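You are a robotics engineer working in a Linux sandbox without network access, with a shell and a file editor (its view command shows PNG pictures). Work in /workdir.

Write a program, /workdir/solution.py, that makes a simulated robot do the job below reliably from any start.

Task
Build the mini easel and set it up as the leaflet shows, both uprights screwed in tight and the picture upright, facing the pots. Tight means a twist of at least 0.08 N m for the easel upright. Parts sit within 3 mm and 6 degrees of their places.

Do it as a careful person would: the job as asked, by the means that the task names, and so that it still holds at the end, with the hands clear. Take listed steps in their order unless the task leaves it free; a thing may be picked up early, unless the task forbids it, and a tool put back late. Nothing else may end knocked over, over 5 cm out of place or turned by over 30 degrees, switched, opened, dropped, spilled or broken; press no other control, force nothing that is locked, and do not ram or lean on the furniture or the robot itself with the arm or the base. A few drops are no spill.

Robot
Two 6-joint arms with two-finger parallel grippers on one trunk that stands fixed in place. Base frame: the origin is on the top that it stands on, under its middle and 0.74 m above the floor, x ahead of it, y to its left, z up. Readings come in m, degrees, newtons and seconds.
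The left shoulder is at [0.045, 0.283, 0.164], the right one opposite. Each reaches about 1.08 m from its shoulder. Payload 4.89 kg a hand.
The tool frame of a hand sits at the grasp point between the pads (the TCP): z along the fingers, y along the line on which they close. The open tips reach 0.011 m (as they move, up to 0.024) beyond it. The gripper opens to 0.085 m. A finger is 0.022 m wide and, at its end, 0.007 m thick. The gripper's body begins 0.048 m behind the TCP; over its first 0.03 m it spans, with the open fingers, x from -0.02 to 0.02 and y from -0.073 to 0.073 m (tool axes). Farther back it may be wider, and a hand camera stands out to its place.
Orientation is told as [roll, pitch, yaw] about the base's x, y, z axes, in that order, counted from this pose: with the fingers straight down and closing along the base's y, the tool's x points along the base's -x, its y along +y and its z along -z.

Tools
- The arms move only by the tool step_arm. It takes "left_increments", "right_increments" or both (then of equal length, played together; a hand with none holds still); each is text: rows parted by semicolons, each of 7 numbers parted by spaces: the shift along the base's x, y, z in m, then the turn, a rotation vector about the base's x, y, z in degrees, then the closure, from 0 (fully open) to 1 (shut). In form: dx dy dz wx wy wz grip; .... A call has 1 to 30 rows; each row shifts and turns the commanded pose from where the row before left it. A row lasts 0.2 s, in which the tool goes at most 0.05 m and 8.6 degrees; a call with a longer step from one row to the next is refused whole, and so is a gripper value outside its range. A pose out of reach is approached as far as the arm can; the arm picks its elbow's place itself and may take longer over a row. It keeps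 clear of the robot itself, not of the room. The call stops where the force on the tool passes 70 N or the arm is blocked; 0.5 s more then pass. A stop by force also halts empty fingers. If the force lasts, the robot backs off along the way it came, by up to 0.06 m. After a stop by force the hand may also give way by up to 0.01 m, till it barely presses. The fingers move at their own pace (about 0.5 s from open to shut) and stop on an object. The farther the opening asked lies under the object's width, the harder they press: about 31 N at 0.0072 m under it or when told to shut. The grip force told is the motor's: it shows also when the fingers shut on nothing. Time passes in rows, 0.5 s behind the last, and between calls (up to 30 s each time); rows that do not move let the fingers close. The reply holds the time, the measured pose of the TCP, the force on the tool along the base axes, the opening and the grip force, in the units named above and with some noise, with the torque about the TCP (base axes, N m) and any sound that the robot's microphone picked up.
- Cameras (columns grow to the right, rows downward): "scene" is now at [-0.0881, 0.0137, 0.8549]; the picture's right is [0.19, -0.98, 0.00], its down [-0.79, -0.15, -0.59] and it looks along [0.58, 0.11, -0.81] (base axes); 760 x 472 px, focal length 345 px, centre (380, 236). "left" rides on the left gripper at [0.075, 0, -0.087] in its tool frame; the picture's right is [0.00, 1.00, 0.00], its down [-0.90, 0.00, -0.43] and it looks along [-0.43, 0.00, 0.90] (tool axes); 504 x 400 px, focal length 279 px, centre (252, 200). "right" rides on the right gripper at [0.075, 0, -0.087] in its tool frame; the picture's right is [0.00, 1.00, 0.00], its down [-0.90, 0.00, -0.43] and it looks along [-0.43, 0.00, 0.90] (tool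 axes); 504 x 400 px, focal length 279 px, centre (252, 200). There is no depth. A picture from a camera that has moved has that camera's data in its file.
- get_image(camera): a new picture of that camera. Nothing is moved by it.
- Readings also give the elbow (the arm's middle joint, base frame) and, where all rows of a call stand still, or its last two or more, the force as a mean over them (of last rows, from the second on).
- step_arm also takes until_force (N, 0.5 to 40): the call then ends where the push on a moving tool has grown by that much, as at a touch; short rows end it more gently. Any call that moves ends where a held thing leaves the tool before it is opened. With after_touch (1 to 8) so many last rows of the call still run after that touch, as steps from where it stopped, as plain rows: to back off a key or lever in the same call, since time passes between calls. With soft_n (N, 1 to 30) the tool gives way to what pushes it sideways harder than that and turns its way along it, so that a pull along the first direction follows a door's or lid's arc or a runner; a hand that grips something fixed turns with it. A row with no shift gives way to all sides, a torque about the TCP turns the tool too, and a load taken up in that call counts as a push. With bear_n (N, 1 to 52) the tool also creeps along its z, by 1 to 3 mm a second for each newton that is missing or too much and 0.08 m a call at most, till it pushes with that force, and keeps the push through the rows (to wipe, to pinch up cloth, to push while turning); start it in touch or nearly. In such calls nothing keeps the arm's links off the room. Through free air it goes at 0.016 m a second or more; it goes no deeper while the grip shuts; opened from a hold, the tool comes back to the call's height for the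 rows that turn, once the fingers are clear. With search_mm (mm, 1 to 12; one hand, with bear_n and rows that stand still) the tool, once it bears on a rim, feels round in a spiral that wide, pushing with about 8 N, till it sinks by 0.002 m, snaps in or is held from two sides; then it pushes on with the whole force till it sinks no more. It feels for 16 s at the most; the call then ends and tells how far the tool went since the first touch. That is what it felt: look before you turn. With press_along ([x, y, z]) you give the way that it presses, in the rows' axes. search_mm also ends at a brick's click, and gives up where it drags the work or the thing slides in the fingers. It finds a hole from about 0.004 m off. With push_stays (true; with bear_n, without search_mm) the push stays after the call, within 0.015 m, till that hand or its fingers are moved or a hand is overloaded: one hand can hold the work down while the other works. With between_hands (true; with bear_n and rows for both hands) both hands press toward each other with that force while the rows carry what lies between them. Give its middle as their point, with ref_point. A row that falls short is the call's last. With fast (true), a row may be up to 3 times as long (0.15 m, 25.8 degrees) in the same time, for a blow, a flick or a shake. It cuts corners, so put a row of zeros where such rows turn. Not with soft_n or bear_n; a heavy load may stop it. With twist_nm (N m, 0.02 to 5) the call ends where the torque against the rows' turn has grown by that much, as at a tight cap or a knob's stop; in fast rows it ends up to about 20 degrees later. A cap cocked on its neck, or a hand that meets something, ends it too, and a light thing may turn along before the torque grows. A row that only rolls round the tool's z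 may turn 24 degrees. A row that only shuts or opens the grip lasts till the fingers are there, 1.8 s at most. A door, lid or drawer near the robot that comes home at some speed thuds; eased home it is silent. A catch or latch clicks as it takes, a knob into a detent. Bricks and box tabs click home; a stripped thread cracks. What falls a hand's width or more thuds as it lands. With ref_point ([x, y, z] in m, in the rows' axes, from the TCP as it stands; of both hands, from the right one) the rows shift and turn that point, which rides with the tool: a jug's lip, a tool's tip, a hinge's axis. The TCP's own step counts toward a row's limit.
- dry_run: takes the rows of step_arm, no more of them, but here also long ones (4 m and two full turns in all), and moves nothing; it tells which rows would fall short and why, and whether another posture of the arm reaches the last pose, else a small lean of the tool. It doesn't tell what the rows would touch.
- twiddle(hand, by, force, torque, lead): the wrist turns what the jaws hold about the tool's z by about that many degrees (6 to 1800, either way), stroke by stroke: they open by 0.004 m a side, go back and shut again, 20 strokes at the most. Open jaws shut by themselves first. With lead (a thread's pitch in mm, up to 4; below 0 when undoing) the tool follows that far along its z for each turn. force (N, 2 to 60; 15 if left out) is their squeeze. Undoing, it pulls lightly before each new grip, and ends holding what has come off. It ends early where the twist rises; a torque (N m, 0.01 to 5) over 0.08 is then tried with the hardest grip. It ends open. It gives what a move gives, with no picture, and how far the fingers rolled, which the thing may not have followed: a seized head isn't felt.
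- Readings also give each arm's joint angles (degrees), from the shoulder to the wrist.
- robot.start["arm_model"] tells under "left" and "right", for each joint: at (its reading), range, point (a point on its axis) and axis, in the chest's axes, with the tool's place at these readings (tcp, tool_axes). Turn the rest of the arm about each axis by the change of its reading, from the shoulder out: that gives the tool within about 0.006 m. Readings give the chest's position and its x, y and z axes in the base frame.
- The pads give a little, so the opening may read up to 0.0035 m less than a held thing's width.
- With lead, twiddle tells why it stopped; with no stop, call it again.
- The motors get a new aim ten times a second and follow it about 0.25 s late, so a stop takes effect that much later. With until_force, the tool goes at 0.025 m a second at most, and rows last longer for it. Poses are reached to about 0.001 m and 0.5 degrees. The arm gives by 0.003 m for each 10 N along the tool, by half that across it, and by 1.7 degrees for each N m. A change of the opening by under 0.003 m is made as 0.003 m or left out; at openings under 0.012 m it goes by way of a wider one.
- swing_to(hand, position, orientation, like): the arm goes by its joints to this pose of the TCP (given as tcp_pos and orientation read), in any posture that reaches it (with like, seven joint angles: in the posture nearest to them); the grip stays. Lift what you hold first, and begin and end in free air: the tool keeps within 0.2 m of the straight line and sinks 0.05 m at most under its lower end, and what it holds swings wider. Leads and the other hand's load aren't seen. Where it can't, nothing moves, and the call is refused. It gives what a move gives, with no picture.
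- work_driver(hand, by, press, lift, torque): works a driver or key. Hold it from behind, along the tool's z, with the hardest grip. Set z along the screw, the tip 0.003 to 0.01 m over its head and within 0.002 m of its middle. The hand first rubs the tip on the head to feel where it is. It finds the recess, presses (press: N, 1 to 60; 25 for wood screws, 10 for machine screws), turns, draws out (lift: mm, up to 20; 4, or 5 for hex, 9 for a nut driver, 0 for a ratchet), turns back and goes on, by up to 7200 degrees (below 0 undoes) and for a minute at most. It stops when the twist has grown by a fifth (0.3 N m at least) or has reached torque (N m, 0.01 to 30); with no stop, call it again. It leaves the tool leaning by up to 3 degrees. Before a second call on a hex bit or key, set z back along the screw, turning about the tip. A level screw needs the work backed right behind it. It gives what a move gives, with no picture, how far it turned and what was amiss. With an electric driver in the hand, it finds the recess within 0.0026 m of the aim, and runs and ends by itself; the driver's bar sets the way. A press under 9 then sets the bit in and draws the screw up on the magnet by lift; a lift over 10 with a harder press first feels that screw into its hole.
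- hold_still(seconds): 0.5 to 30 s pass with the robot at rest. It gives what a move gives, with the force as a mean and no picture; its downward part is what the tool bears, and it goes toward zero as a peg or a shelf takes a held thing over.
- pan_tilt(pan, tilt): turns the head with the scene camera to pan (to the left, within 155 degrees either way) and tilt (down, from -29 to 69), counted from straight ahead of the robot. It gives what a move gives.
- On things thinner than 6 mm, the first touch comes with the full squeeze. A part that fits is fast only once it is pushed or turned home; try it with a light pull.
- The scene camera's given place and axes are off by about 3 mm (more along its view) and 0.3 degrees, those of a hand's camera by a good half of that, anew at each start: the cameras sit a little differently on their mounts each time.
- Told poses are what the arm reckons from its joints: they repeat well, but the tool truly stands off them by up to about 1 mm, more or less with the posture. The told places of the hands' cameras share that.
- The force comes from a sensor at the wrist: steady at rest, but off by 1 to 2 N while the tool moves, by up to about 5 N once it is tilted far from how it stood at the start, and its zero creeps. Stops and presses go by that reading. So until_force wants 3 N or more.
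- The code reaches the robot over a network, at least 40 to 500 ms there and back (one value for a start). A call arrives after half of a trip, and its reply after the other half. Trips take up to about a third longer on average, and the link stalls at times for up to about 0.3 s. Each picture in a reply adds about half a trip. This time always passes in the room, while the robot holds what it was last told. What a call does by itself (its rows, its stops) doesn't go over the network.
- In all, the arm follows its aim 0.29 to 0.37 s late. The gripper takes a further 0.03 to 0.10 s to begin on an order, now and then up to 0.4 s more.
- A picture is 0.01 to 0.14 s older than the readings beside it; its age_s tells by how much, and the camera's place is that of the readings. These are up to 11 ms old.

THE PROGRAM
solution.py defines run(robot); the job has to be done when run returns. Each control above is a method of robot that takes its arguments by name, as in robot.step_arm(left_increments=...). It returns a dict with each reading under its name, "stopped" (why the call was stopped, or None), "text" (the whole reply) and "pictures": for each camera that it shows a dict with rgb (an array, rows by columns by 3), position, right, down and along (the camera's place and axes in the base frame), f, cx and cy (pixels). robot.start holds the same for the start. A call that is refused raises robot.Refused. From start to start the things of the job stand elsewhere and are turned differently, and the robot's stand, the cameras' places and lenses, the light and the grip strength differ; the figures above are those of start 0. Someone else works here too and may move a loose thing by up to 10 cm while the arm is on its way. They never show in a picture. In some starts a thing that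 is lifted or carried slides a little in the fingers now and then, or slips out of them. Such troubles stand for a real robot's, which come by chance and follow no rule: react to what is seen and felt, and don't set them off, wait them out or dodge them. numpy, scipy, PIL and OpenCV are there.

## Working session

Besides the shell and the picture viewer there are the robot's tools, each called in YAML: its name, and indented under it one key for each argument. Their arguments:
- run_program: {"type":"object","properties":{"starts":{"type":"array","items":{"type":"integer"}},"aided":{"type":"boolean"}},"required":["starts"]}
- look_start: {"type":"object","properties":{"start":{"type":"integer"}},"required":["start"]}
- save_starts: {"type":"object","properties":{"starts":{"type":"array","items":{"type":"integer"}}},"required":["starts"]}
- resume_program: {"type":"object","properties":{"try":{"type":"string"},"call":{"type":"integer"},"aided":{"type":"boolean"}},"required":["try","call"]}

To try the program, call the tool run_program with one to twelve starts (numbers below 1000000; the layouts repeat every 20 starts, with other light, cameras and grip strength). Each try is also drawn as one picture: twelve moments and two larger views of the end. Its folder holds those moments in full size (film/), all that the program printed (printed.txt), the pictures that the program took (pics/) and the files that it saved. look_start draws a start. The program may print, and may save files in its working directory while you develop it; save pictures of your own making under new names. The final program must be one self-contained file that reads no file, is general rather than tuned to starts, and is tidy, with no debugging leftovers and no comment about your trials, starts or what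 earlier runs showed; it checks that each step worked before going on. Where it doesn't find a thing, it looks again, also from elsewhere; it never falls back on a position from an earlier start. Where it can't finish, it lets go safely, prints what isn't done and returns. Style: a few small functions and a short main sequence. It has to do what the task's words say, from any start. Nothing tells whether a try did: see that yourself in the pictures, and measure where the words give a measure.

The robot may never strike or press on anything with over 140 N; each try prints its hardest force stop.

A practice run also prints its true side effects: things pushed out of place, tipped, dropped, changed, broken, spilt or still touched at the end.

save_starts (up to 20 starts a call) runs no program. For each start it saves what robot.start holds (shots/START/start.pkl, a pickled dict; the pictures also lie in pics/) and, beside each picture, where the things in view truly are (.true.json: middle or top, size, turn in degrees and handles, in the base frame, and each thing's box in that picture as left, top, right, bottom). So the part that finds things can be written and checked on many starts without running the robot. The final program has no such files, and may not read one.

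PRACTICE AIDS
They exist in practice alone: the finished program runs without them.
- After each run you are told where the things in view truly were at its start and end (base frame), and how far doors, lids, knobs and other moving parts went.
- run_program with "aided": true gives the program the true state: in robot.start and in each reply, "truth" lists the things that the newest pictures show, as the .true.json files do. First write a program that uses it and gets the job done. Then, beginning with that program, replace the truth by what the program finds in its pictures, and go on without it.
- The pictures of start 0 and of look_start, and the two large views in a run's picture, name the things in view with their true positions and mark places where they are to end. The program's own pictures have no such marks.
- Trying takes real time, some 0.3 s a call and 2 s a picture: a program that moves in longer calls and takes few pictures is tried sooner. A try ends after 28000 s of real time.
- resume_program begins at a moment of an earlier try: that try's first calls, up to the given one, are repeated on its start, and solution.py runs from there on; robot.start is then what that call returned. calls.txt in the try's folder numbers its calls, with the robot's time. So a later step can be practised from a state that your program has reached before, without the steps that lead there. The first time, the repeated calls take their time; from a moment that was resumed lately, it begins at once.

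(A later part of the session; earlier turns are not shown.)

```bash
cd /workdir; ls; wc -l src/*.py; cat src/g_handle.py
```

```text
__pycache__
all_truth.txt
base0.py
base1.py
diag.py
dv.py
dv2.py
dvdraw.py
ed.py
kin.py
lay.py
lg.sh
lib.py
lib.sh
lk.py
log.txt
m.sh
mk.sh
mk2.sh
mock.py
mock0.py
mont.py
old
ov.py
pics
pp.py
runs
shape.py
shots
slides.py
solution.py
src
st.py
start0
supp.py
t1.py
t10.py
t11.py
t2.py
t20.py
t21.py
t22.py
t23.py
t3.py
t30.py
t31.py
t32.py
t33.py
t4.py
t40.py
t41.py
t42.py
t43.py
t44.py
t45.py
t46.py
t5.py
t6.py
t7.py
t8.py
t9.py
tm.py
view
  198 src/a_geo.py
  109 src/b_parts.py
   95 src/c_robot.py
  202 src/d_arm.py
  255 src/e_see.py
  221 src/f_bench.py
  309 src/g_handle.py
   63 src/h_main.py
   69 src/x_debug.py
   18 src/y_drop.py
    6 src/y_room.py
 1545 total


# ---------------------------------------------------------------- handling things

LIFT, HOVER, UNFIT = 70 * Z, 28, -50


def ease(bench, arm, part, tools, way, opening, beside=None):
    """For each tool pose, how well the arm can come in from that far along the way (-inf where it cannot)."""
    if not len(tools):
        return np.zeros(0)
    steps = np.array([shift(*way * share) for share in np.linspace(0, 1, int(norm(way) / 30) + 2)])
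    beside = arm.other.home if beside is None else beside
    room = arm.room(steps[:, None] @ tools, bench.things(part), opening, beside=beside, snug=True)
    room = room.reshape(len(steps), -1).min(0)
    strain = 0.04 * angle(tools[:, :3, 2], -Z) + 0.01 * np.abs(arm_balls(arm.side, tools)[2])
    return np.where(room > 0, np.minimum(room, 18) - strain - 12 * arm.doubts(tools), -np.inf)


def placings(bench, arm, part, hold, width):
    """The tool poses that put the part, held so, in its place from above, and how well each goes (-inf if not at all)."""
    tools = bench.place_of(part) @ part.twins @ inv(hold)
    tools = tools[tools[:, 2, 2] < -0.25]
    return tools, ease(bench, arm, part, tools, (STEPS[part.name][1] + HOVER) * Z, width + 14)


def holds(bench, part):
    """Each arm with each grasp and its width, and how well the part can be built in so (below UNFIT if not at all)."""
    return [(arm, tool, width, placings(bench, arm, part, inv(tool), width)[1].max(initial=3 * UNFIT) - rank / 2)
            for arm, (rank, (tool, width)) in product(bench.arms, enumerate(part.grasps))]


def picks(bench, part, where, choices):
    """The ways to take the part from that pose, the best first, as (score, arm, grasp, width, opening)."""
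    found = []
    for (arm, tool, width, placing), spare in product(choices, (18, 10)):
        grasps = (part.twins @ tool)[(where @ part.twins @ tool)[:, 2, 2] < -0.25]
        scores = ease(bench, arm, part, where @ grasps, LIFT, width + spare)
        if scores.max(initial=-np.inf) > -np.inf:
            score = placing + scores.max() + spare / 3 + arm.side * np.clip(where[1, 3] / 50, -4, 4)
            found.append((score, arm, grasps[scores.argmax()], width, width + spare))
    return sorted(found, key=lambda pick: -pick[0])


def meetings(bench, giver, part, hold, opening, choices):
    """Yields tool poses that offer the part so that the other hand gets a grasp fit to build it in, with that grasp and its width."""
    taker, options = giver.other, []
    for (arm, tool, width, placing), twin in product(choices, part.twins[::max(1, len(part.twins) // 8)]):
        grip, hand = hold @ twin @ tool, hand_balls(round(width + 20))
        points = apply(grip @ np.array([SAME, shift(z=-30)]), hand[:, :3])
        if arm is taker and placing > UNFIT and gaps(points, hand[:, 3], [hand_at(SAME, opening + 24)], table=False).min() > 6:
            options.append((placing, axes(Z - grip[:3, 2] + grip[:3, 3] / 1000, -Z - grip[:3, 2] + X / 20), tool, width))
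    places = product((0, 35, -35), (0, 30, -30), (580, 520, 640), (80, 0))
    for (pitch, yaw, x, y), (_, frame, tool, width) in product(places, sorted(options, key=lambda option: -option[0])[:12]):
        offer = shift(x, giver.side * y, 370) @ turn(Z, yaw) @ turn(Y, pitch) @ axes(-giver.side * Y, Z) @ inv(frame)
        if giver.room(offer, bench.things(part), opening, apply(hold, part.skin), taker.home)[0] > 15:
            tools = offer @ hold @ part.twins @ tool
            room = taker.room(tools[:, None] @ np.array([SAME, shift(z=-60)]), bench.things(part), width + 20, beside=offer)
            room = room.reshape(-1, 2).min(1)
            scores = np.where(room > 6, np.minimum(room, 18) - 0.01 * np.abs(arm_balls(taker.side, tools)[2]), -np.inf)
            if scores.max() > -np.inf:
                yield offer, part.twins[scores.argmax()] @ tool, width


def close_in(arm, thing, tool, width, way):
    """From the start of the way in: feels its way to the thing and grips it."""
    start, goal = arm.pose, thing.pose @ tool
    near = shift(*unit(way) * 12) @ goal
    arm.line(shift(*way * 0.7) @ goal)
    arm.play(np.concatenate([glide(arm.pose, near), glide(near, goal, pace=3)]), until_force=7)
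    if norm(arm.pose[:3, 3] - goal[:3, 3]) < 4 and arm.take(thing, width):
        return
    arm.fingers(width + 18)
    arm.line(start, 15)
    raise Trouble('the fingers missed the %s' % thing.name)


def dislodge(bench, part):
    """With shut fingers, pushes a part that cannot be gripped where it lies toward free room."""
    points, centre, options = apply(part.pose, part.skin), part.centre() * (1, 1, 0), []
    for arm, way, level in product(bench.arms, circle(1, 12), np.arange(4, points[:, 2].max() - 3, 4)):
        touched = points[(points[:, 2] > level) & (np.abs((points - centre) @ np.cross(Z, way)) < 15)]
        room = gaps(points + 40 * way, 0, bench.things(part), table=False)
        if len(touched) and room.min() > -3 and bench.on_table(points + 40 * way):
            start = centre + way * (((touched - centre) @ way).min() - 22) + level * Z
            tools = np.array([axes(lean * way - Z, facing, start) for lean in (0, 0.8) for facing in (way, -way)]) @ shift(z=-finger_tip(0))
            scores = np.minimum(*[ease(bench, arm, part, tools, path, 0) for path in (LIFT, 62 * way)])
            if scores.max() > -np.inf:
                options.append((room.mean() + (scores.max() - level) / 4, arm, tools[scores.argmax()], way))
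    for _, arm, tool, way in sorted(options, key=lambda option: -option[0])[:6]:
        arm.width = 0
        bench.park(arm.other)
        if bench.go(arm, [shift(*LIFT) @ tool], 0):
            if not arm.line(tool, 5, until_force=7):
                arm.line(shift(*62 * way) @ tool, 5, until_force=10)
            arm.line(shift(*LIFT - 6 * way) @ arm.pose, 15)
            part.pose = None
            return


def fetch(bench, part):
    """Measures a loose part, or a like one that is better placed, and picks it up."""
    if part.pose is None:
        bench.survey(part)
    choices = holds(bench, part)
    alike = [other for other in bench.loose() if other.solids is part.solids and other.pose is not None]
    if len(alike) > 1:
        best = max(alike, key=lambda other: max([pick[0] for pick in picks(bench, other, other.pose, choices)], default=-np.inf))
        part.pose, best.pose = best.pose, part.pose
    part.decoys.append(part.centre())
    if bench.measure(part) > 0.9:
        part.decoys = []
    ways = picks(bench, part, part.pose, choices)
    leading = (way for way in ways if way[0] > UNFIT or next(meetings(bench, way[1], part, inv(way[2]), way[3], choices), None))
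    for _, arm, tool, width, arm.width in chain(leading, ways[:8]):
        bench.park(arm.other)
        if bench.go(arm, [shift(*LIFT) @ part.pose @ tool], 0):
            bench.find_again(part, arm, FLAT)
            close_in(arm, part, tool, width, LIFT)
            part.decoys = []
            arm.line(shift(*LIFT) @ arm.pose, 15)
            return
    dislodge(bench, part)
    raise NoRoom('no grasp of the %s has room' % part.name)


def hand_over(bench, giver, part):
    """Passes the part to the other hand, which takes it so that it can be built in."""
    taker = giver.other
    for offer, tool, width in islice(meetings(bench, giver, part, giver.hold, giver.opening, holds(bench, part)), 6):
        bench.park(taker)
        if not bench.go(giver, [offer]):
            continue
        bench.measure_hold(giver)
        way, taker.width = -60 * (part.pose @ tool)[:3, 2], width + 20
        if bench.go(taker, [shift(*way) @ part.pose @ tool], 4):
            bench.find_again(part, taker, (3, 3, 3, 0.3, 0.3, 0.3))
            close_in(taker, part, tool, width, way)
            giver.release(24)
            giver.line(giver.pose @ shift(z=-70), 20)
            return
    raise BadHold('the %s cannot be built in as it is held' % part.name)


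def aims(bench, arm, part, guess):
    """Brings the held part over its place. Yields the tool pose that should put it home, then others, each after a new look."""
    height, seat = STEPS[part.name][1], inv(bench.base.pose) @ guess @ arm.hold

    def home():
        return bench.base.pose @ seat @ inv(arm.hold)

    def blur(tool):
        """How badly the base shows from there, and how much of the part has the base behind it."""
        base, eye = bench.base, (tool @ arm.eye)[:3, 3]
        behind = base.solids[0].hides(base.pose, eye, eye + 10 * (apply(tool @ arm.hold, part.skin) - eye))
        top = apply(base.pose, base.skin[base.skin[:, 2] == BASE_TOP][::4] + Z)
        return round(behind.mean() - arm.sight(tool, top, bench.things()), 1)

    for offset in [0 * X, 0 * X, *circle(1.5, 6)]:
        aside = [shift(*step + (height + rise) * Z) @ home() for rise in (50, 120) for step in (*circle(110, 8), *circle(170, 8))]
        bench.reach(arm, sorted(aside, key=blur))
        first = bench.measure_hold(arm)
        bench.measure_easel([first])
        bench.reach(arm, [shift(z=height + HOVER) @ home()], 0)
        bench.measure_easel([first, bench.measure_hold(arm, again=True)])
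        yield shift(*offset) @ home()
        arm.line(shift(z=height + HOVER + home()[2, 3] - arm.pose[2, 3]) @ arm.pose, 15)
    raise BadHold('the %s does not go home' % part.name)


def lower(arm, home, height):
    """Lowers the held part until it meets something, gently at both ends. Returns how far it is from home."""
    for level, pace in ((height - 10, 3), (8, 20), (-3, 2)):
        if level < arm.pose[2, 3] - home[2, 3] - 3 and arm.line(shift(z=level) @ home, pace, until_force=8):
            break
    return arm.pose[2, 3] - home[2, 3]


def build_in(bench, arm, part):
    """Puts the held part in its place and lets go."""
    height = STEPS[part.name][1]
    tools, scores = placings(bench, arm, part, arm.hold, arm.opening)
    for home in aims(bench, arm, part, tools[scores.argmax()]):
        try:
            if not arm.settle(shift(z=height + 6) @ home) or lower(arm, home, height) > 4.5:
                continue
        except Slipped:
            print('the %s slipped over its place' % part.name)
        arm.held = None
        arm.fingers(arm.grip_width + 14)
        arm.line(shift(z=height + 40) @ home, 20)
        return


def touch(arm, home):
    """Sets the stud down from over this pose, and returns the height at which the tool comes to rest (nan if it does not)."""
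    arm.settle(shift(z=STUD_LENGTH + 4) @ home)
    arm.line(home, 1.5, until_force=4)
    for _ in range(3):
        arm.play([arm.pose] * 4, bear_n=4)
        if arm.force[2] > 2.2:
            return arm.pose[2, 3]
    return np.nan


def screw_in(bench, arm, rod):
    """Feels for the socket, where the stud sinks deeper than on the wood beside it, and screws the rod in until it is tight."""
    tools, scores = placings(bench, arm, rod, arm.hold, 16)
    miss = np.abs(arm_balls(arm.side, tools)[2] + 120) + 360 * (scores == -np.inf)
    for home in aims(bench, arm, rod, tools[miss.argmin()]):
        surface = touch(arm, shift(*-10 * bench.base.pose[:3, 1]) @ home)
        arm.line(shift(z=9) @ arm.pose, 10)
        if touch(arm, home) < surface - 0.8:
            break
    arm.held = None
    arm.play([arm.pose @ turn(Z, 8 * row) for row in range(1, 31)], bear_n=4)
    arm.width = 30
    for _ in range(3):
        reply = arm.call('twiddle', hand=arm.name, by=1080, lead=PITCH, torque=0.12)
        tight = 'twist' in str(reply['stopped'])
        if tight:
            break
    else:
        arm.take(rod, 16)
    arm.line(shift(z=60) @ arm.pose, 15)
    if not tight:
        raise Trouble('the %s does not get tight' % rod.name)


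def install(bench, part):
    """One step of the leaflet, from wherever the part is now."""
    if not bench.holder(part):
        maybe_home = part.pose is None or norm(between(bench.place_of(part), part.pose)[:3]) < 10
        if maybe_home and bench.confirm(part, bench.arm_for(bench.base)):
            return
        fetch(bench, part)
    arm = bench.holder(part)
    if placings(bench, arm, part, arm.hold, arm.opening)[1].max(initial=-np.inf) == -np.inf:
        hand_over(bench, arm, part)
        arm = arm.other
    (screw_in if 'upright' in part.name else build_in)(bench, arm, part)
    if not bench.confirm(part, arm):
        raise Trouble('the %s is not in its place' % part.name)


def free_places(bench, part):
    """Poses in which the part could rest on the bare table, from the middle outward."""
    spots = [np.array([x, y, 0]) for x in range(360, 660, 35) for y in np.arange(80, 1130, 35) + bench.edge]
    for rest, place in product(part.rests, sorted(spots, key=lambda spot: norm(spot - (550, part.centre()[1] / 2, 0)))):
        middle = apply(rest, [part.middle])[0] * (1, 1, 0) + apply(rest, part.corners)[:, 2].min() * Z
        yaws = [0] if len(part.twins) > 2 and rest[2, 2] > 0.9 else range(0, 360, 30)
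        poses = np.array([shift(*place) @ turn(Z, yaw) @ shift(*-middle) @ rest for yaw in yaws])
        points = apply(poses, part.skin)
        yield from poses[bench.on_table(points) & (gaps(points, 0, bench.things(part), table=False).min(1) > 15)]


def set_down(bench, arm):
    """Stands what the arm holds on a free spot, if possible on one from where it can be taken and built in."""
    part, options = arm.held, []
    choices = [choice for choice in holds(bench, part) if choice[3] > UNFIT]
    for place in free_places(bench, part):
        tools = place @ part.twins @ inv(arm.hold)
        tools = tools[tools[:, 2, 2] < -0.3]
        scores = ease(bench, arm, part, tools, LIFT, arm.opening + 14)
        if scores.max(initial=0) > 0:
            later = [pick[0] for pick in picks(bench, part, place, choices)]
            options.append((min(scores.max(), 8) + max(later, default=UNFIT) - len(options) / 3, tools[scores.argmax()]))
            if len(options) > (8 if later else 60):
                break
    bench.reach(arm, [shift(*LIFT) @ tool for _, tool in sorted(options, key=lambda option: -option[0])], 0)
    lower(arm, shift(*-LIFT) @ arm.pose, 15)
    arm.release()
    arm.line(shift(*LIFT) @ arm.pose, 20)


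def grip_leaflet(bench, goal):
    """Takes the leaflet by its upper edge, so that the arm has room all the way to the goal. Returns the arm."""
    leaflet, options = bench.leaflet, []
    stations = glide(leaflet.pose, goal, pace=30)
    ghosts = [leaflet.at(frame) for frame in (leaflet.pose, stations[len(stations) // 2], goal)]
    for arm, (tool, width) in product(bench.arms, leaflet.grasps):
        way = -60 * (leaflet.pose @ tool)[:3, 2]
        scores = [ease(bench, arm, leaflet, (frame @ tool)[None], way, 40)[0] for frame in (leaflet.pose, goal)]
        scores += [3 * gaps(*arm_balls(arm.side, (ghost.pose @ tool)[None])[:2], [ghost]).min() for ghost in ghosts]
        if min(scores) > 0:
            options.append((min(scores) - abs(tool[0, 3]) / 50, arm, tool, width, way))
    for _, arm, tool, width, way in sorted(options, key=lambda option: -option[0]):
        arm.width = 40
        bench.park(arm.other, ghosts)
        if bench.go(arm, [shift(*way) @ leaflet.pose @ tool], 0):
            close_in(arm, leaflet, tool, width, way)
            return arm
    raise NoRoom('the leaflet cannot be taken hold of')


def slide_leaflet(bench, goal):
    """Slides the leaflet's stand over the table to the goal."""
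    leaflet = bench.leaflet
    bench.survey(leaflet)
    arm = grip_leaflet(bench, goal)
    try:
        arm.line(goal @ inv(arm.hold), 10)
    finally:
        arm.release(36)
        arm.line(arm.pose @ shift(z=-60), 15)
    bench.park(arm)
    bench.update([bench.picture()], [leaflet])
    if leaflet.pose is None or norm(between(leaflet.pose, goal) * (1, 1, 0, 0, 0, 2)) > 25:
        raise Trouble('the leaflet is not where it should be')
```

```bash
cd /workdir; cat src/a_geo.py src/b_parts.py src/c_robot.py
```

```text
"""Builds the mini easel of the leaflet with two arms.

Lengths are in mm, angles in degrees, and a pose is a 4 x 4 matrix in the robot's base frame.
Every part has a shape model. It is found by its colour, measured by fitting the model's
outline to the pictures, and moved along paths that are checked against all other models.
"""
from contextlib import suppress
from copy import copy
from functools import cached_property, lru_cache
from itertools import chain, islice, product

import cv2
import numpy as np
from scipy.spatial import ConvexHull
from scipy.spatial.distance import cdist
from scipy.spatial.transform import Rotation

X, Y, Z = np.eye(3)
SAME = np.eye(4)
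inv, norm = np.linalg.inv, np.linalg.norm


class Trouble(Exception):
    """A step did not go as planned."""


class NoRoom(Trouble):
    """An arm has no room for what it should do."""


class Slipped(Trouble):
    """A thing has left the fingers."""


class BadHold(Trouble):
    """A thing sits in the fingers so that it has to be taken anew."""


# ---------------------------------------------------------------- poses

def unit(v):
    return v / np.maximum(norm(v, axis=-1, keepdims=True), 1e-9)


def pose(rotation=np.eye(3), position=(0, 0, 0)):
    out = np.eye(4)
    out[:3, :3], out[:3, 3] = rotation, position
    return out


def shift(x=0, y=0, z=0):
    return pose(position=(x, y, z))


def turn(axis, degrees):
    return pose(Rotation.from_rotvec(axis * degrees, degrees=True).as_matrix())


def axes(z, x, position=(0, 0, 0)):
    """The pose with this z axis and an x axis as near to x as can be."""
    z = unit(np.array(z, float))
    x = unit(x - np.dot(x, z) * z)
    return pose(np.column_stack([x, np.cross(z, x), z]), position)


def nudge(step):
    """The pose of a shift (first three numbers) and a rotation vector (last three)."""
    return pose(Rotation.from_rotvec(step[3:], degrees=True).as_matrix(), step[:3])


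def stepped(frame, step):
    """The frame after a shift and a turn about its origin, both along the base's axes."""
    return pose(nudge(step)[:3, :3] @ frame[:3, :3], frame[:3, 3] + step[:3])


def as_step(frame):
    return np.r_[frame[:3, 3], Rotation.from_matrix(frame[:3, :3]).as_rotvec(degrees=True)]


def between(start, end):
    """The shift and the turn from one pose to another, along the base's axes."""
    return as_step(pose(end[:3, :3] @ start[:3, :3].T, end[:3, 3] - start[:3, 3]))


def apply(frame, points):
    return np.asarray(points, float) @ np.swapaxes(frame[..., :3, :3], -1, -2) + frame[..., None, :3, 3]


def angle(a, b):
    return np.degrees(np.arccos(np.clip((unit(a) * unit(b)).sum(-1), -1, 1)))


def heading(frame):
    return np.degrees(np.arctan2(frame[1, 0], frame[0, 0]))


DOWN = pose(np.diag([-1.0, 1.0, -1.0]))


# ---------------------------------------------------------------- shapes

class Solid:
    """A convex piece of a thing, given by its corners."""

    def __init__(self, corners, colour=None, is_round=False, frame=SAME):
        corners = np.array(corners, float)
        low, high = corners.min(0), corners.max(0)
        self.corners, self.colour, self.is_round = apply(frame, corners), colour, is_round
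        self.planes = np.unique(ConvexHull(self.corners).equations.round(5), axis=0)
        self.frame, self.half = frame @ shift(*(low + high) / 2), (high - low) / 2

    def distance(self, frame, points):
        """Signed distance of points from the box or cylinder that encloses this piece."""
        local = np.abs(apply(inv(frame @ self.frame), points))
        x, y, z = (local[..., i] - self.half[i] for i in range(3))
        if self.is_round:
            x = np.hypot(local[..., 0], local[..., 1]) - self.half[0]
            y = np.minimum(x, 0)
        outside = np.sqrt(np.maximum(x, 0) ** 2 + np.maximum(y, 0) ** 2 + np.maximum(z, 0) ** 2)
        return outside + np.minimum(np.maximum(np.maximum(x, y), z), 0)

    def hides(self, frame, eye, points):
        """Which of the points lie behind this piece, seen from the eye."""
        eye, points = apply(inv(frame), [eye])[0], apply(inv(frame), points)
        start = self.planes[:, :3] @ eye + self.planes[:, 3] + 0.3
        rate = (points - eye) @ self.planes[:, :3].T
        cross = -start / np.where(np.abs(rate) < 1e-9, 1e-9, rate)
        enter = np.where(rate < -1e-9, cross, 0).max(1)
        leave = np.where(rate >= -1e-9, cross, 1).min(1)
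        return np.maximum(enter, 0) < np.minimum(leave, 1)

    def skin(self, gap=13):
        """Points on the enclosing box or cylinder."""
        grid = [np.linspace(-1, 1, int(np.ceil(2 * h / gap)) + 1) for h in self.half]
        points = np.array(list(product(*grid)))
        points = points[np.abs(points).max(1) == 1]
        if self.is_round:
            points[:, :2] = unit(points[:, :2]) * np.abs(points[:, :2]).max(1, keepdims=True)
        return apply(self.frame, points * self.half)


def block(xs, ys, zs, colour=None, frame=SAME):
    return Solid(list(product(xs, ys, zs)), colour, frame=frame)


def circle(radius, count=40):
    angles = np.arange(count) * 2 * np.pi / count
    return radius * np.column_stack([np.cos(angles), np.sin(angles), np.zeros(count)])


def lathed(profile, colour=None, frame=SAME):
    """A round piece from its (radius, height) pairs."""
    return Solid(np.vstack([circle(r) + z * Z for r, z in profile]), colour, True, frame)


class Thing:
    """A rigid thing and its pose, which is None until it is found.

    holes: the rims of its holes, as (x, y, z, radius, facing); mark: a grey or blue spot that tells its ends apart;
    rests and levels: the ways in which it may lie and the heights over the table, the usual ones first;
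    twins: the turns that leave it as it is; grasps: tool poses in its frame with the widths there, the best first.
    """

    def __init__(self, name, solids, holes=(), mark=None, rests=(SAME,), levels=(5, 26), twins=(SAME,), grasps=()):
        self.name, self.solids, self.holes, self.mark = name, solids, holes, mark
        self.twins, self.grasps, self.pose = np.array(twins), grasps, None
        self.decoys = []    # the places where it seemed to be, but could not be taken
        self.corners = np.vstack([solid.corners for solid in solids])
        self.rests = [shift(z=level - apply(rest, self.corners)[:, 2].min()) @ rest for level in levels for rest in rests]
        self.middle = (self.corners.min(0) + self.corners.max(0)) / 2
        self.radius = norm(self.corners - self.middle, axis=1).max()
        self.colours = {solid.colour for solid in solids}

    @cached_property
    def skin(self):
        return np.vstack([solid.skin() for solid in self.solids])

    def at(self, frame):
        """A copy of it in that pose."""
        other = copy(self)
        other.pose = frame
        return other

    def centre(self):
        return apply(self.pose, [self.middle])[0]

    def on_decoy(self):
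        return any(norm(self.centre() - decoy) < 25 for decoy in self.decoys)

    def turned(self, change):
        """Its pose after a turn about its middle."""
        return shift(*self.centre()) @ change @ shift(*-self.centre()) @ self.pose

    def levelled(self):
        """Its pose with the most nearly upright of its axes quite upright."""
        axis = self.pose[:3, np.abs(self.pose[2, :3]).argmax()]
        axis = axis * np.sign(axis[2])
        return self.turned(turn(unit(np.cross(axis, Z)), angle(axis, Z)))


# ---------------------------------------------------------------- the kit

# The parts have their origin underneath and stand as in the finished easel, whose front is -y.
BASE_TOP, ROD_LENGTH, STUD_LENGTH, PITCH = 26, 222, 7, 1.25
ROD_TOP = BASE_TOP + ROD_LENGTH

# The leaflet's steps in their order: each part's place on the base, and how far above it the way is free.
STEPS = {
    'upright 1': ((-55, 45, BASE_TOP), STUD_LENGTH),
    'upright 2': ((55, 45, BASE_TOP), STUD_LENGTH),
    'collar 1': ((-55, 45, BASE_TOP), ROD_TOP - BASE_TOP),
    'collar 2': ((55, 45, BASE_TOP), ROD_TOP - BASE_TOP),
    'ledge': ((0, 45, 50), ROD_TOP - 50),
    'canvas': ((0, 26.2, 72), ROD_TOP - 72),
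    'clamp': ((0, 45, 202), ROD_TOP - 202 + 8),
    'crest': ((0, 45, 237), ROD_TOP - 237),
    'beaker': ((-75, -40, 16), 10),
    'tub': ((75, -40, 16), 10),
}


def finger_tip(opening):
    """How far the finger tips reach beyond the TCP."""
    return np.sqrt(57.5 ** 2 - (opening / 2 - 5.5) ** 2) - 33


def grasp(point, width, tilt=0, yaw=0, beyond=0):
    """A grasp across y whose finger tips end beyond the point; a positive tilt lifts the camera."""
    return shift(*point) @ turn(Z, yaw) @ turn(Y, tilt) @ DOWN @ shift(z=beyond - finger_tip(width)), width


def make_parts():
    def bores(height, radius, xs=(-55, 55)):
        return [(x, 0, z, radius, facing) for x in xs for z, facing in ((height, 1), (0, -1))]

    def from_above(xs, y, z, width, tilts=(0,), roll=0):
        """Grasps across a long part that is rolled so, with the finger tips down to z."""
        return [(turn(X, -roll) @ grasp((x * way, y, z + 11 * abs(np.sin(np.radians(tilt)))), width, tilt, 90 - 90 * way)[0], width)
                for tilt in tilts for x in xs for way in (1, -1)]

    def rolled(*rolls):
        return [SAME] + [turn(X, roll) for roll in rolls]

    spins, ends, leans = [turn(Z, yaw) for yaw in range(0, 360, 15)], (45, -45), (0, 30, -30)
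    lying = turn(Y, 90)
    sockets = [(*STEPS[name][0][:2], BASE_TOP, radius, 1)
               for name, radius in (('upright 1', 4), ('upright 2', 4), ('beaker', 22.75), ('tub', 22.75))]
    arch = [(x, y, z) for x, rise, _ in circle(72)[:21] for y in (-14, 14) for z in (0, 16 + rise * 16 / 72)]
    stretcher = [(x * (90 - a), y * (8.5 - b), 65 + z * (65 - c)) for x, y, z in product((-1, 1), repeat=3) for a, b, c in 1.2 * (1 - np.eye(3))]
    rod = dict(solids=[lathed([(8, 0), (8, ROD_LENGTH - 6), (5, ROD_LENGTH)], 'wood'),
                       lathed([(3, -STUD_LENGTH), (4, 1 - STUD_LENGTH), (4, 0)], 'steel')],
               mark=(0, 0, -3), rests=[lying], levels=(11, 26), twins=spins,
               grasps=[grasp((0, 0, ROD_LENGTH - 33), 16), *[grasp((0, 0, z), 16, 90, beyond=depth) for z in (110, 75, 40, 15, 200) for depth in (11, 6)]])
    collar = dict(solids=[lathed([(22, 0), (22, 24)], 'green')], holes=bores(24, 8.3, [0]), rests=[SAME, lying],
                  twins=spins + [spin @ shift(z=24) @ turn(X, 180) for spin in spins],
                  grasps=[grasp((0, 0, z), 44, tilt, beyond=8.5) for z, tilt in [*product((19, 23), (55, 65)), (14, 0), (16, 30), (12, 90)]])
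    pot = dict(rests=[SAME, lying, turn(X, 180)], twins=spins,
               grasps=[grasp((0, 0, 39), 44, tilt, beyond=13) for tilt in (15, 30, -15, -30, 45, -45, 60)]
               + [grasp((0, 0, z), 44, tilt, beyond=13) for z, tilt in ((23, 90), (23, -90), (14, 130), (14, -130))])
    parts = [
        Thing('base', [block((-120, 120), (-75, 75), (0, BASE_TOP), 'wood')], sockets, levels=[0]),
        Thing('canvas', [Solid(stretcher, 'white')], mark=(0, -9, 35), rests=rolled(90, -90), levels=(7, 26),
              grasps=from_above([-12], 0, 78, 17, (0, 15, 25)) + from_above([-12], 0, 100, 17, (0, 25, -25))),
        Thing('ledge', [block((-90, 90), (-36, 18), (0, 22), 'wood'), block((-90, 90), (-36, -29.5), (20, 31), 'wood')],
              bores(22, 8.6), rests=rolled(190, 90, -90), levels=(21, 4),
              grasps=from_above([41], -9, 3.5, 54, (55, 62)) + from_above(ends, 9, -17, 54, leans, 180)
              + from_above(ends, -11, -10, 22, leans, 90) + from_above(ends, 15.5, 10, 31, leans, -90)
              + from_above([0], -32.75, 22.5, 6.5) + from_above(ends, -9, 4, 54)),
        Thing('crest', [Solid(arch, 'wood')], rests=rolled(90, 180), levels=(23, 4), twins=[SAME, turn(Z, 180)],
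              grasps=(from_above((0, 25), 0, 6, 28, (0, 20, -20)) + from_above(ends, 0, 6, 28, leans)
                      + from_above(ends, 0, -22, 28, leans, 180) + from_above((30, -30), -15.5, -9, 31, leans, 90)
                      + from_above((30, -30), 15.5, -9, 31, leans, -90))[::2]),
        Thing('upright 1', **rod), Thing('upright 2', **rod),
        Thing('clamp', [block((-72, 72), (-37, 14), (0, 12), 'green'), block((-25, 25), (-37, -32), (-8, 2), 'green')],
              bores(12, 8.8), rests=rolled(180, 90, -90),
              grasps=from_above((0, 25, -25, 50), -11.5, 2.5, 51, (0, 20, -20)) + from_above(ends, 11.5, -9.5, 51, leans, 180)
              + from_above(ends, -6, -12, 12, leans, 90) + from_above(ends, 6, 10, 12, leans, -90)),
        Thing('collar 1', **collar), Thing('collar 2', **collar),
        Thing('beaker', [lathed([(21, 0), (22, 1.5), (22, 55)], 'blue')], [(0, 0, 55, 19, 1)], **pot),
        Thing('tub', [lathed([(21, 0), (22, 1.5), (22, 35)], 'pink'), lathed([(23, 35), (23, 45), (21.5, 46.5)], 'white')], **pot),
    ]
    return {part.name: part for part in parts}


def make_leaflet():
    """The leaflet on its stand, with grasps along its upper edge."""
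    panel = shift(0, -96.5, 0) @ turn(X, -30)
    grasps = [grasp((x, 1.5, 290), 3, tilt, yaw, beyond=8)
              for x in (0, -70, 70, -180, 180) for tilt in (-60, -30, 0, 30, 60) for yaw in (0, 180)]
    return Thing('leaflet', [block((-210, 210), (-96.5, 96.5), (0, 3), 'white'),
                             block((-210, 210), (0, 3), (0, 305), 'white', panel)],
                 levels=[0], grasps=[(panel @ tool, width) for tool, width in grasps])


def make_boards():
    """The boards that the kit is laid out on, each counted from the table under the part that marks it."""
    cradles = [block((x - 4, x + 4), (46, 121), (9, 25)) for x in (-70, 70)]
    rails = [block((-115, 20), (y - 4, y + 4), (9, 21)) for y in (-103, -184)]
    return {'ledge': Thing('board', [block((-140, 140), (-116, 124), (-20, 9)), *cradles]),
            'canvas': Thing('board', [block((-120, 120), (-248, 32), (-20, 9)), block((-60, 60), (-16, 16), (9, 25)), *rails])}


def make_room(edge):
    """The robot's middle post and, counted from the table's right edge, the pillar, the low wall and the socket bar."""
    walls = [block((186, 342), (-150, -6), (-100, 1000), 'white'), block((160, 390), (-400, -120), (-100, 330), 'white')]
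    return [Thing('post', [lathed([(55, 0), (55, 240)])]).at(SAME), Thing('pillar', walls).at(shift(y=edge)),
            Thing('bar', [block((-180, -134), (0, 750), (0, 250))]).at(shift(y=edge))]


# ---------------------------------------------------------------- the robot's own shape

@lru_cache(None)
def hand_solids(opening):
    """Pads, finger linkages and palm in the tool frame."""
    y, tip = opening / 2, finger_tip(opening)
    solids = []
    for side in (-1, 1):
        pad = product((-11, 11), (y, y + 7.5), (tip - 37.5, tip))
        back = [(x, y + out, tip - up) for x in (-13.5, 13.5) for out, up in ((7, 16), (2, 38), (2, 50), (31, 45), (32, 56))]
        link = [(x, out, z) for x in (-19.5, 19.5) for out, z in
                ((y + 2, tip - 41), (y + 13, tip - 40), (y + 32, tip - 54), (62 + y / 7, -60 - y / 2), (62, -93), (7, -80))]
        solids += [Solid(np.array(list(corners)) * (1, side, 1)) for corners in (pad, back, link)]
    return solids + [block((-20, 20), (-37, 37), (-95, -56)), block((-36, 36), (-37, 37), (-95, -68))]


@lru_cache(None)
def hand_balls(opening):
    """Balls (x, y, z, radius) that fill the hand, with a margin that grows away from the tips."""
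    balls = []
    for solid in hand_solids(opening):
        ends = solid.corners[ConvexHull(solid.corners).simplices]
        shares = np.array([s for s in product(range(4), repeat=3) if sum(s) == 3]) / 3
        points = np.vstack([solid.corners, (shares @ ends).reshape(-1, 3)])
        points = points[np.unique((points // 9).astype(int), axis=0, return_index=True)[1]]
        points = np.unique(np.vstack([solid.corners, points]), axis=0)
        balls += [(*point, np.clip(-point[2] / 10, 1, 5)) for point in points]
    balls += [(0, 0, z, 43) for z in range(-180, -100, 15)]
    balls += [(82, 0, z, 21) for z in (-92, -103)] + [(x, 0, -115, 16) for x in (45, 62)]
    balls += [(-43, y, z, 18) for y in (-8, 8) for z in (-92, -108)]
    return np.array(balls)


def hand_at(tool, opening):
    """A hand as an obstacle."""
    return Thing('hand', hand_solids(round(np.clip(opening, 0, 85)))).at(tool)


def arm_balls(side, tools):
    """For tool poses: the arm's ball centres, their radii, the wrist's roll and the joints' slack."""
    x, z = tools[:, :3, 0], tools[:, :3, 2]
    foot, wrist = np.array([60, side * 420, 164]), tools[:, :3, 3] - 242 * z
    away = np.hypot(*(wrist - foot)[:, :2].T)
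    pan = np.arctan2(*(wrist - foot)[:, 1::-1].T) + side * np.arcsin(134 / np.maximum(away, 134))
    ahead = np.column_stack([np.cos(pan), np.sin(pan), 0 * pan])
    inward = -side * np.cross(Z, ahead)
    knuckle = unit(side * np.cross(inward, z))
    bend = wrist - 100 * knuckle
    fore = bend - 127 * inward
    out, up = ((fore - foot) * ahead).sum(1), (fore - foot)[:, 2]
    reach = np.hypot(out, up)
    lift = np.arctan2(out, up) - np.arccos(np.clip((425 ** 2 + reach ** 2 - 392 ** 2) / (850 * reach), -1, 1))
    upper = np.sin(lift)[:, None] * ahead + np.cos(lift)[:, None] * Z
    shoulder = foot + 138 * inward
    elbow = shoulder + 425 * upper
    tubes = [(shoulder + 20 * inward, shoulder - 60 * inward, 60, 3), (shoulder, shoulder + 100 * upper, 58, 5),
             (shoulder + 125 * upper, elbow, 50, 10), (elbow + 15 * inward, elbow - 131 * inward, 60, 4),
             (elbow - 131 * inward, fore, 56, 10), (fore - 20 * inward, bend, 44, 4),
             (bend - 20 * knuckle, wrist, 44, 4), (wrist - 20 * z, wrist + 50 * z, 44, 3)]
    centres = np.stack([a + (b - a) * t for a, b, _, count in tubes for t in np.linspace(0, 1, count)], 1)
    radii = np.concatenate([[radius + 6] * count for _, _, radius, count in tubes])
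    roll = np.degrees(np.arctan2((np.cross(x, knuckle) * z).sum(1), -(knuckle * x).sum(1)))
    square = np.degrees(np.arccos(np.abs((z * inward).sum(1)).clip(0, 1)))
    slacks = (805 - reach) / 2, (reach - 170) / 2, (away - 190) / 2, square - 22, 170 - np.abs(roll), 130 - np.degrees(np.abs(pan))
    return centres, radii, roll, np.min(slacks, axis=0)


def gaps(centres, radii, things, table=True):
    """The room that each ball leaves to the things and the table, up to 40 mm."""
    room = np.minimum(centres[..., 2] - radii + (0 if table else 99), 40)
    for thing in things:
        near = norm(centres - thing.centre(), axis=-1) - radii < thing.radius + 40
        if near.any():
            distance = np.full(near.shape, np.inf)
            distance[near] = np.min([solid.distance(thing.pose, centres[near]) for solid in thing.solids], axis=0)
            room = np.minimum(room, distance - radii)
    return room


def glide(start, end, laps=0, pace=40):
    """Poses from start to end, eased at both ends; the turn about the vertical may take extra laps."""
    change = Rotation.from_matrix(end[:3, :3] @ start[:3, :3].T)
    yaw = (np.degrees(2 * np.arctan2(*change.as_quat()[2:])) + 180) % 360 - 180 + 360 * laps
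    tip = (Rotation.from_rotvec(-yaw * Z, degrees=True) * change).as_rotvec(degrees=True)
    travel = end[:3, 3] - start[:3, 3]
    rows = max(norm(travel) / pace, np.hypot(yaw, norm(tip)) / 7.5)
    count = int(np.ceil(rows + 2)) if rows > 0.3 else 1
    speed = np.minimum(np.minimum(np.arange(count) + 1, count - np.arange(count)), 3)
    share = (np.cumsum(speed) / speed.sum())[:, None]
    turns = Rotation.from_rotvec(share * yaw * Z, degrees=True) * Rotation.from_rotvec(share * tip, degrees=True)
    poses = np.tile(start, (count, 1, 1))
    poses[:, :3, :3], poses[:, :3, 3] = turns.as_matrix() @ start[:3, :3], start[:3, 3] + share * travel
    return poses
```

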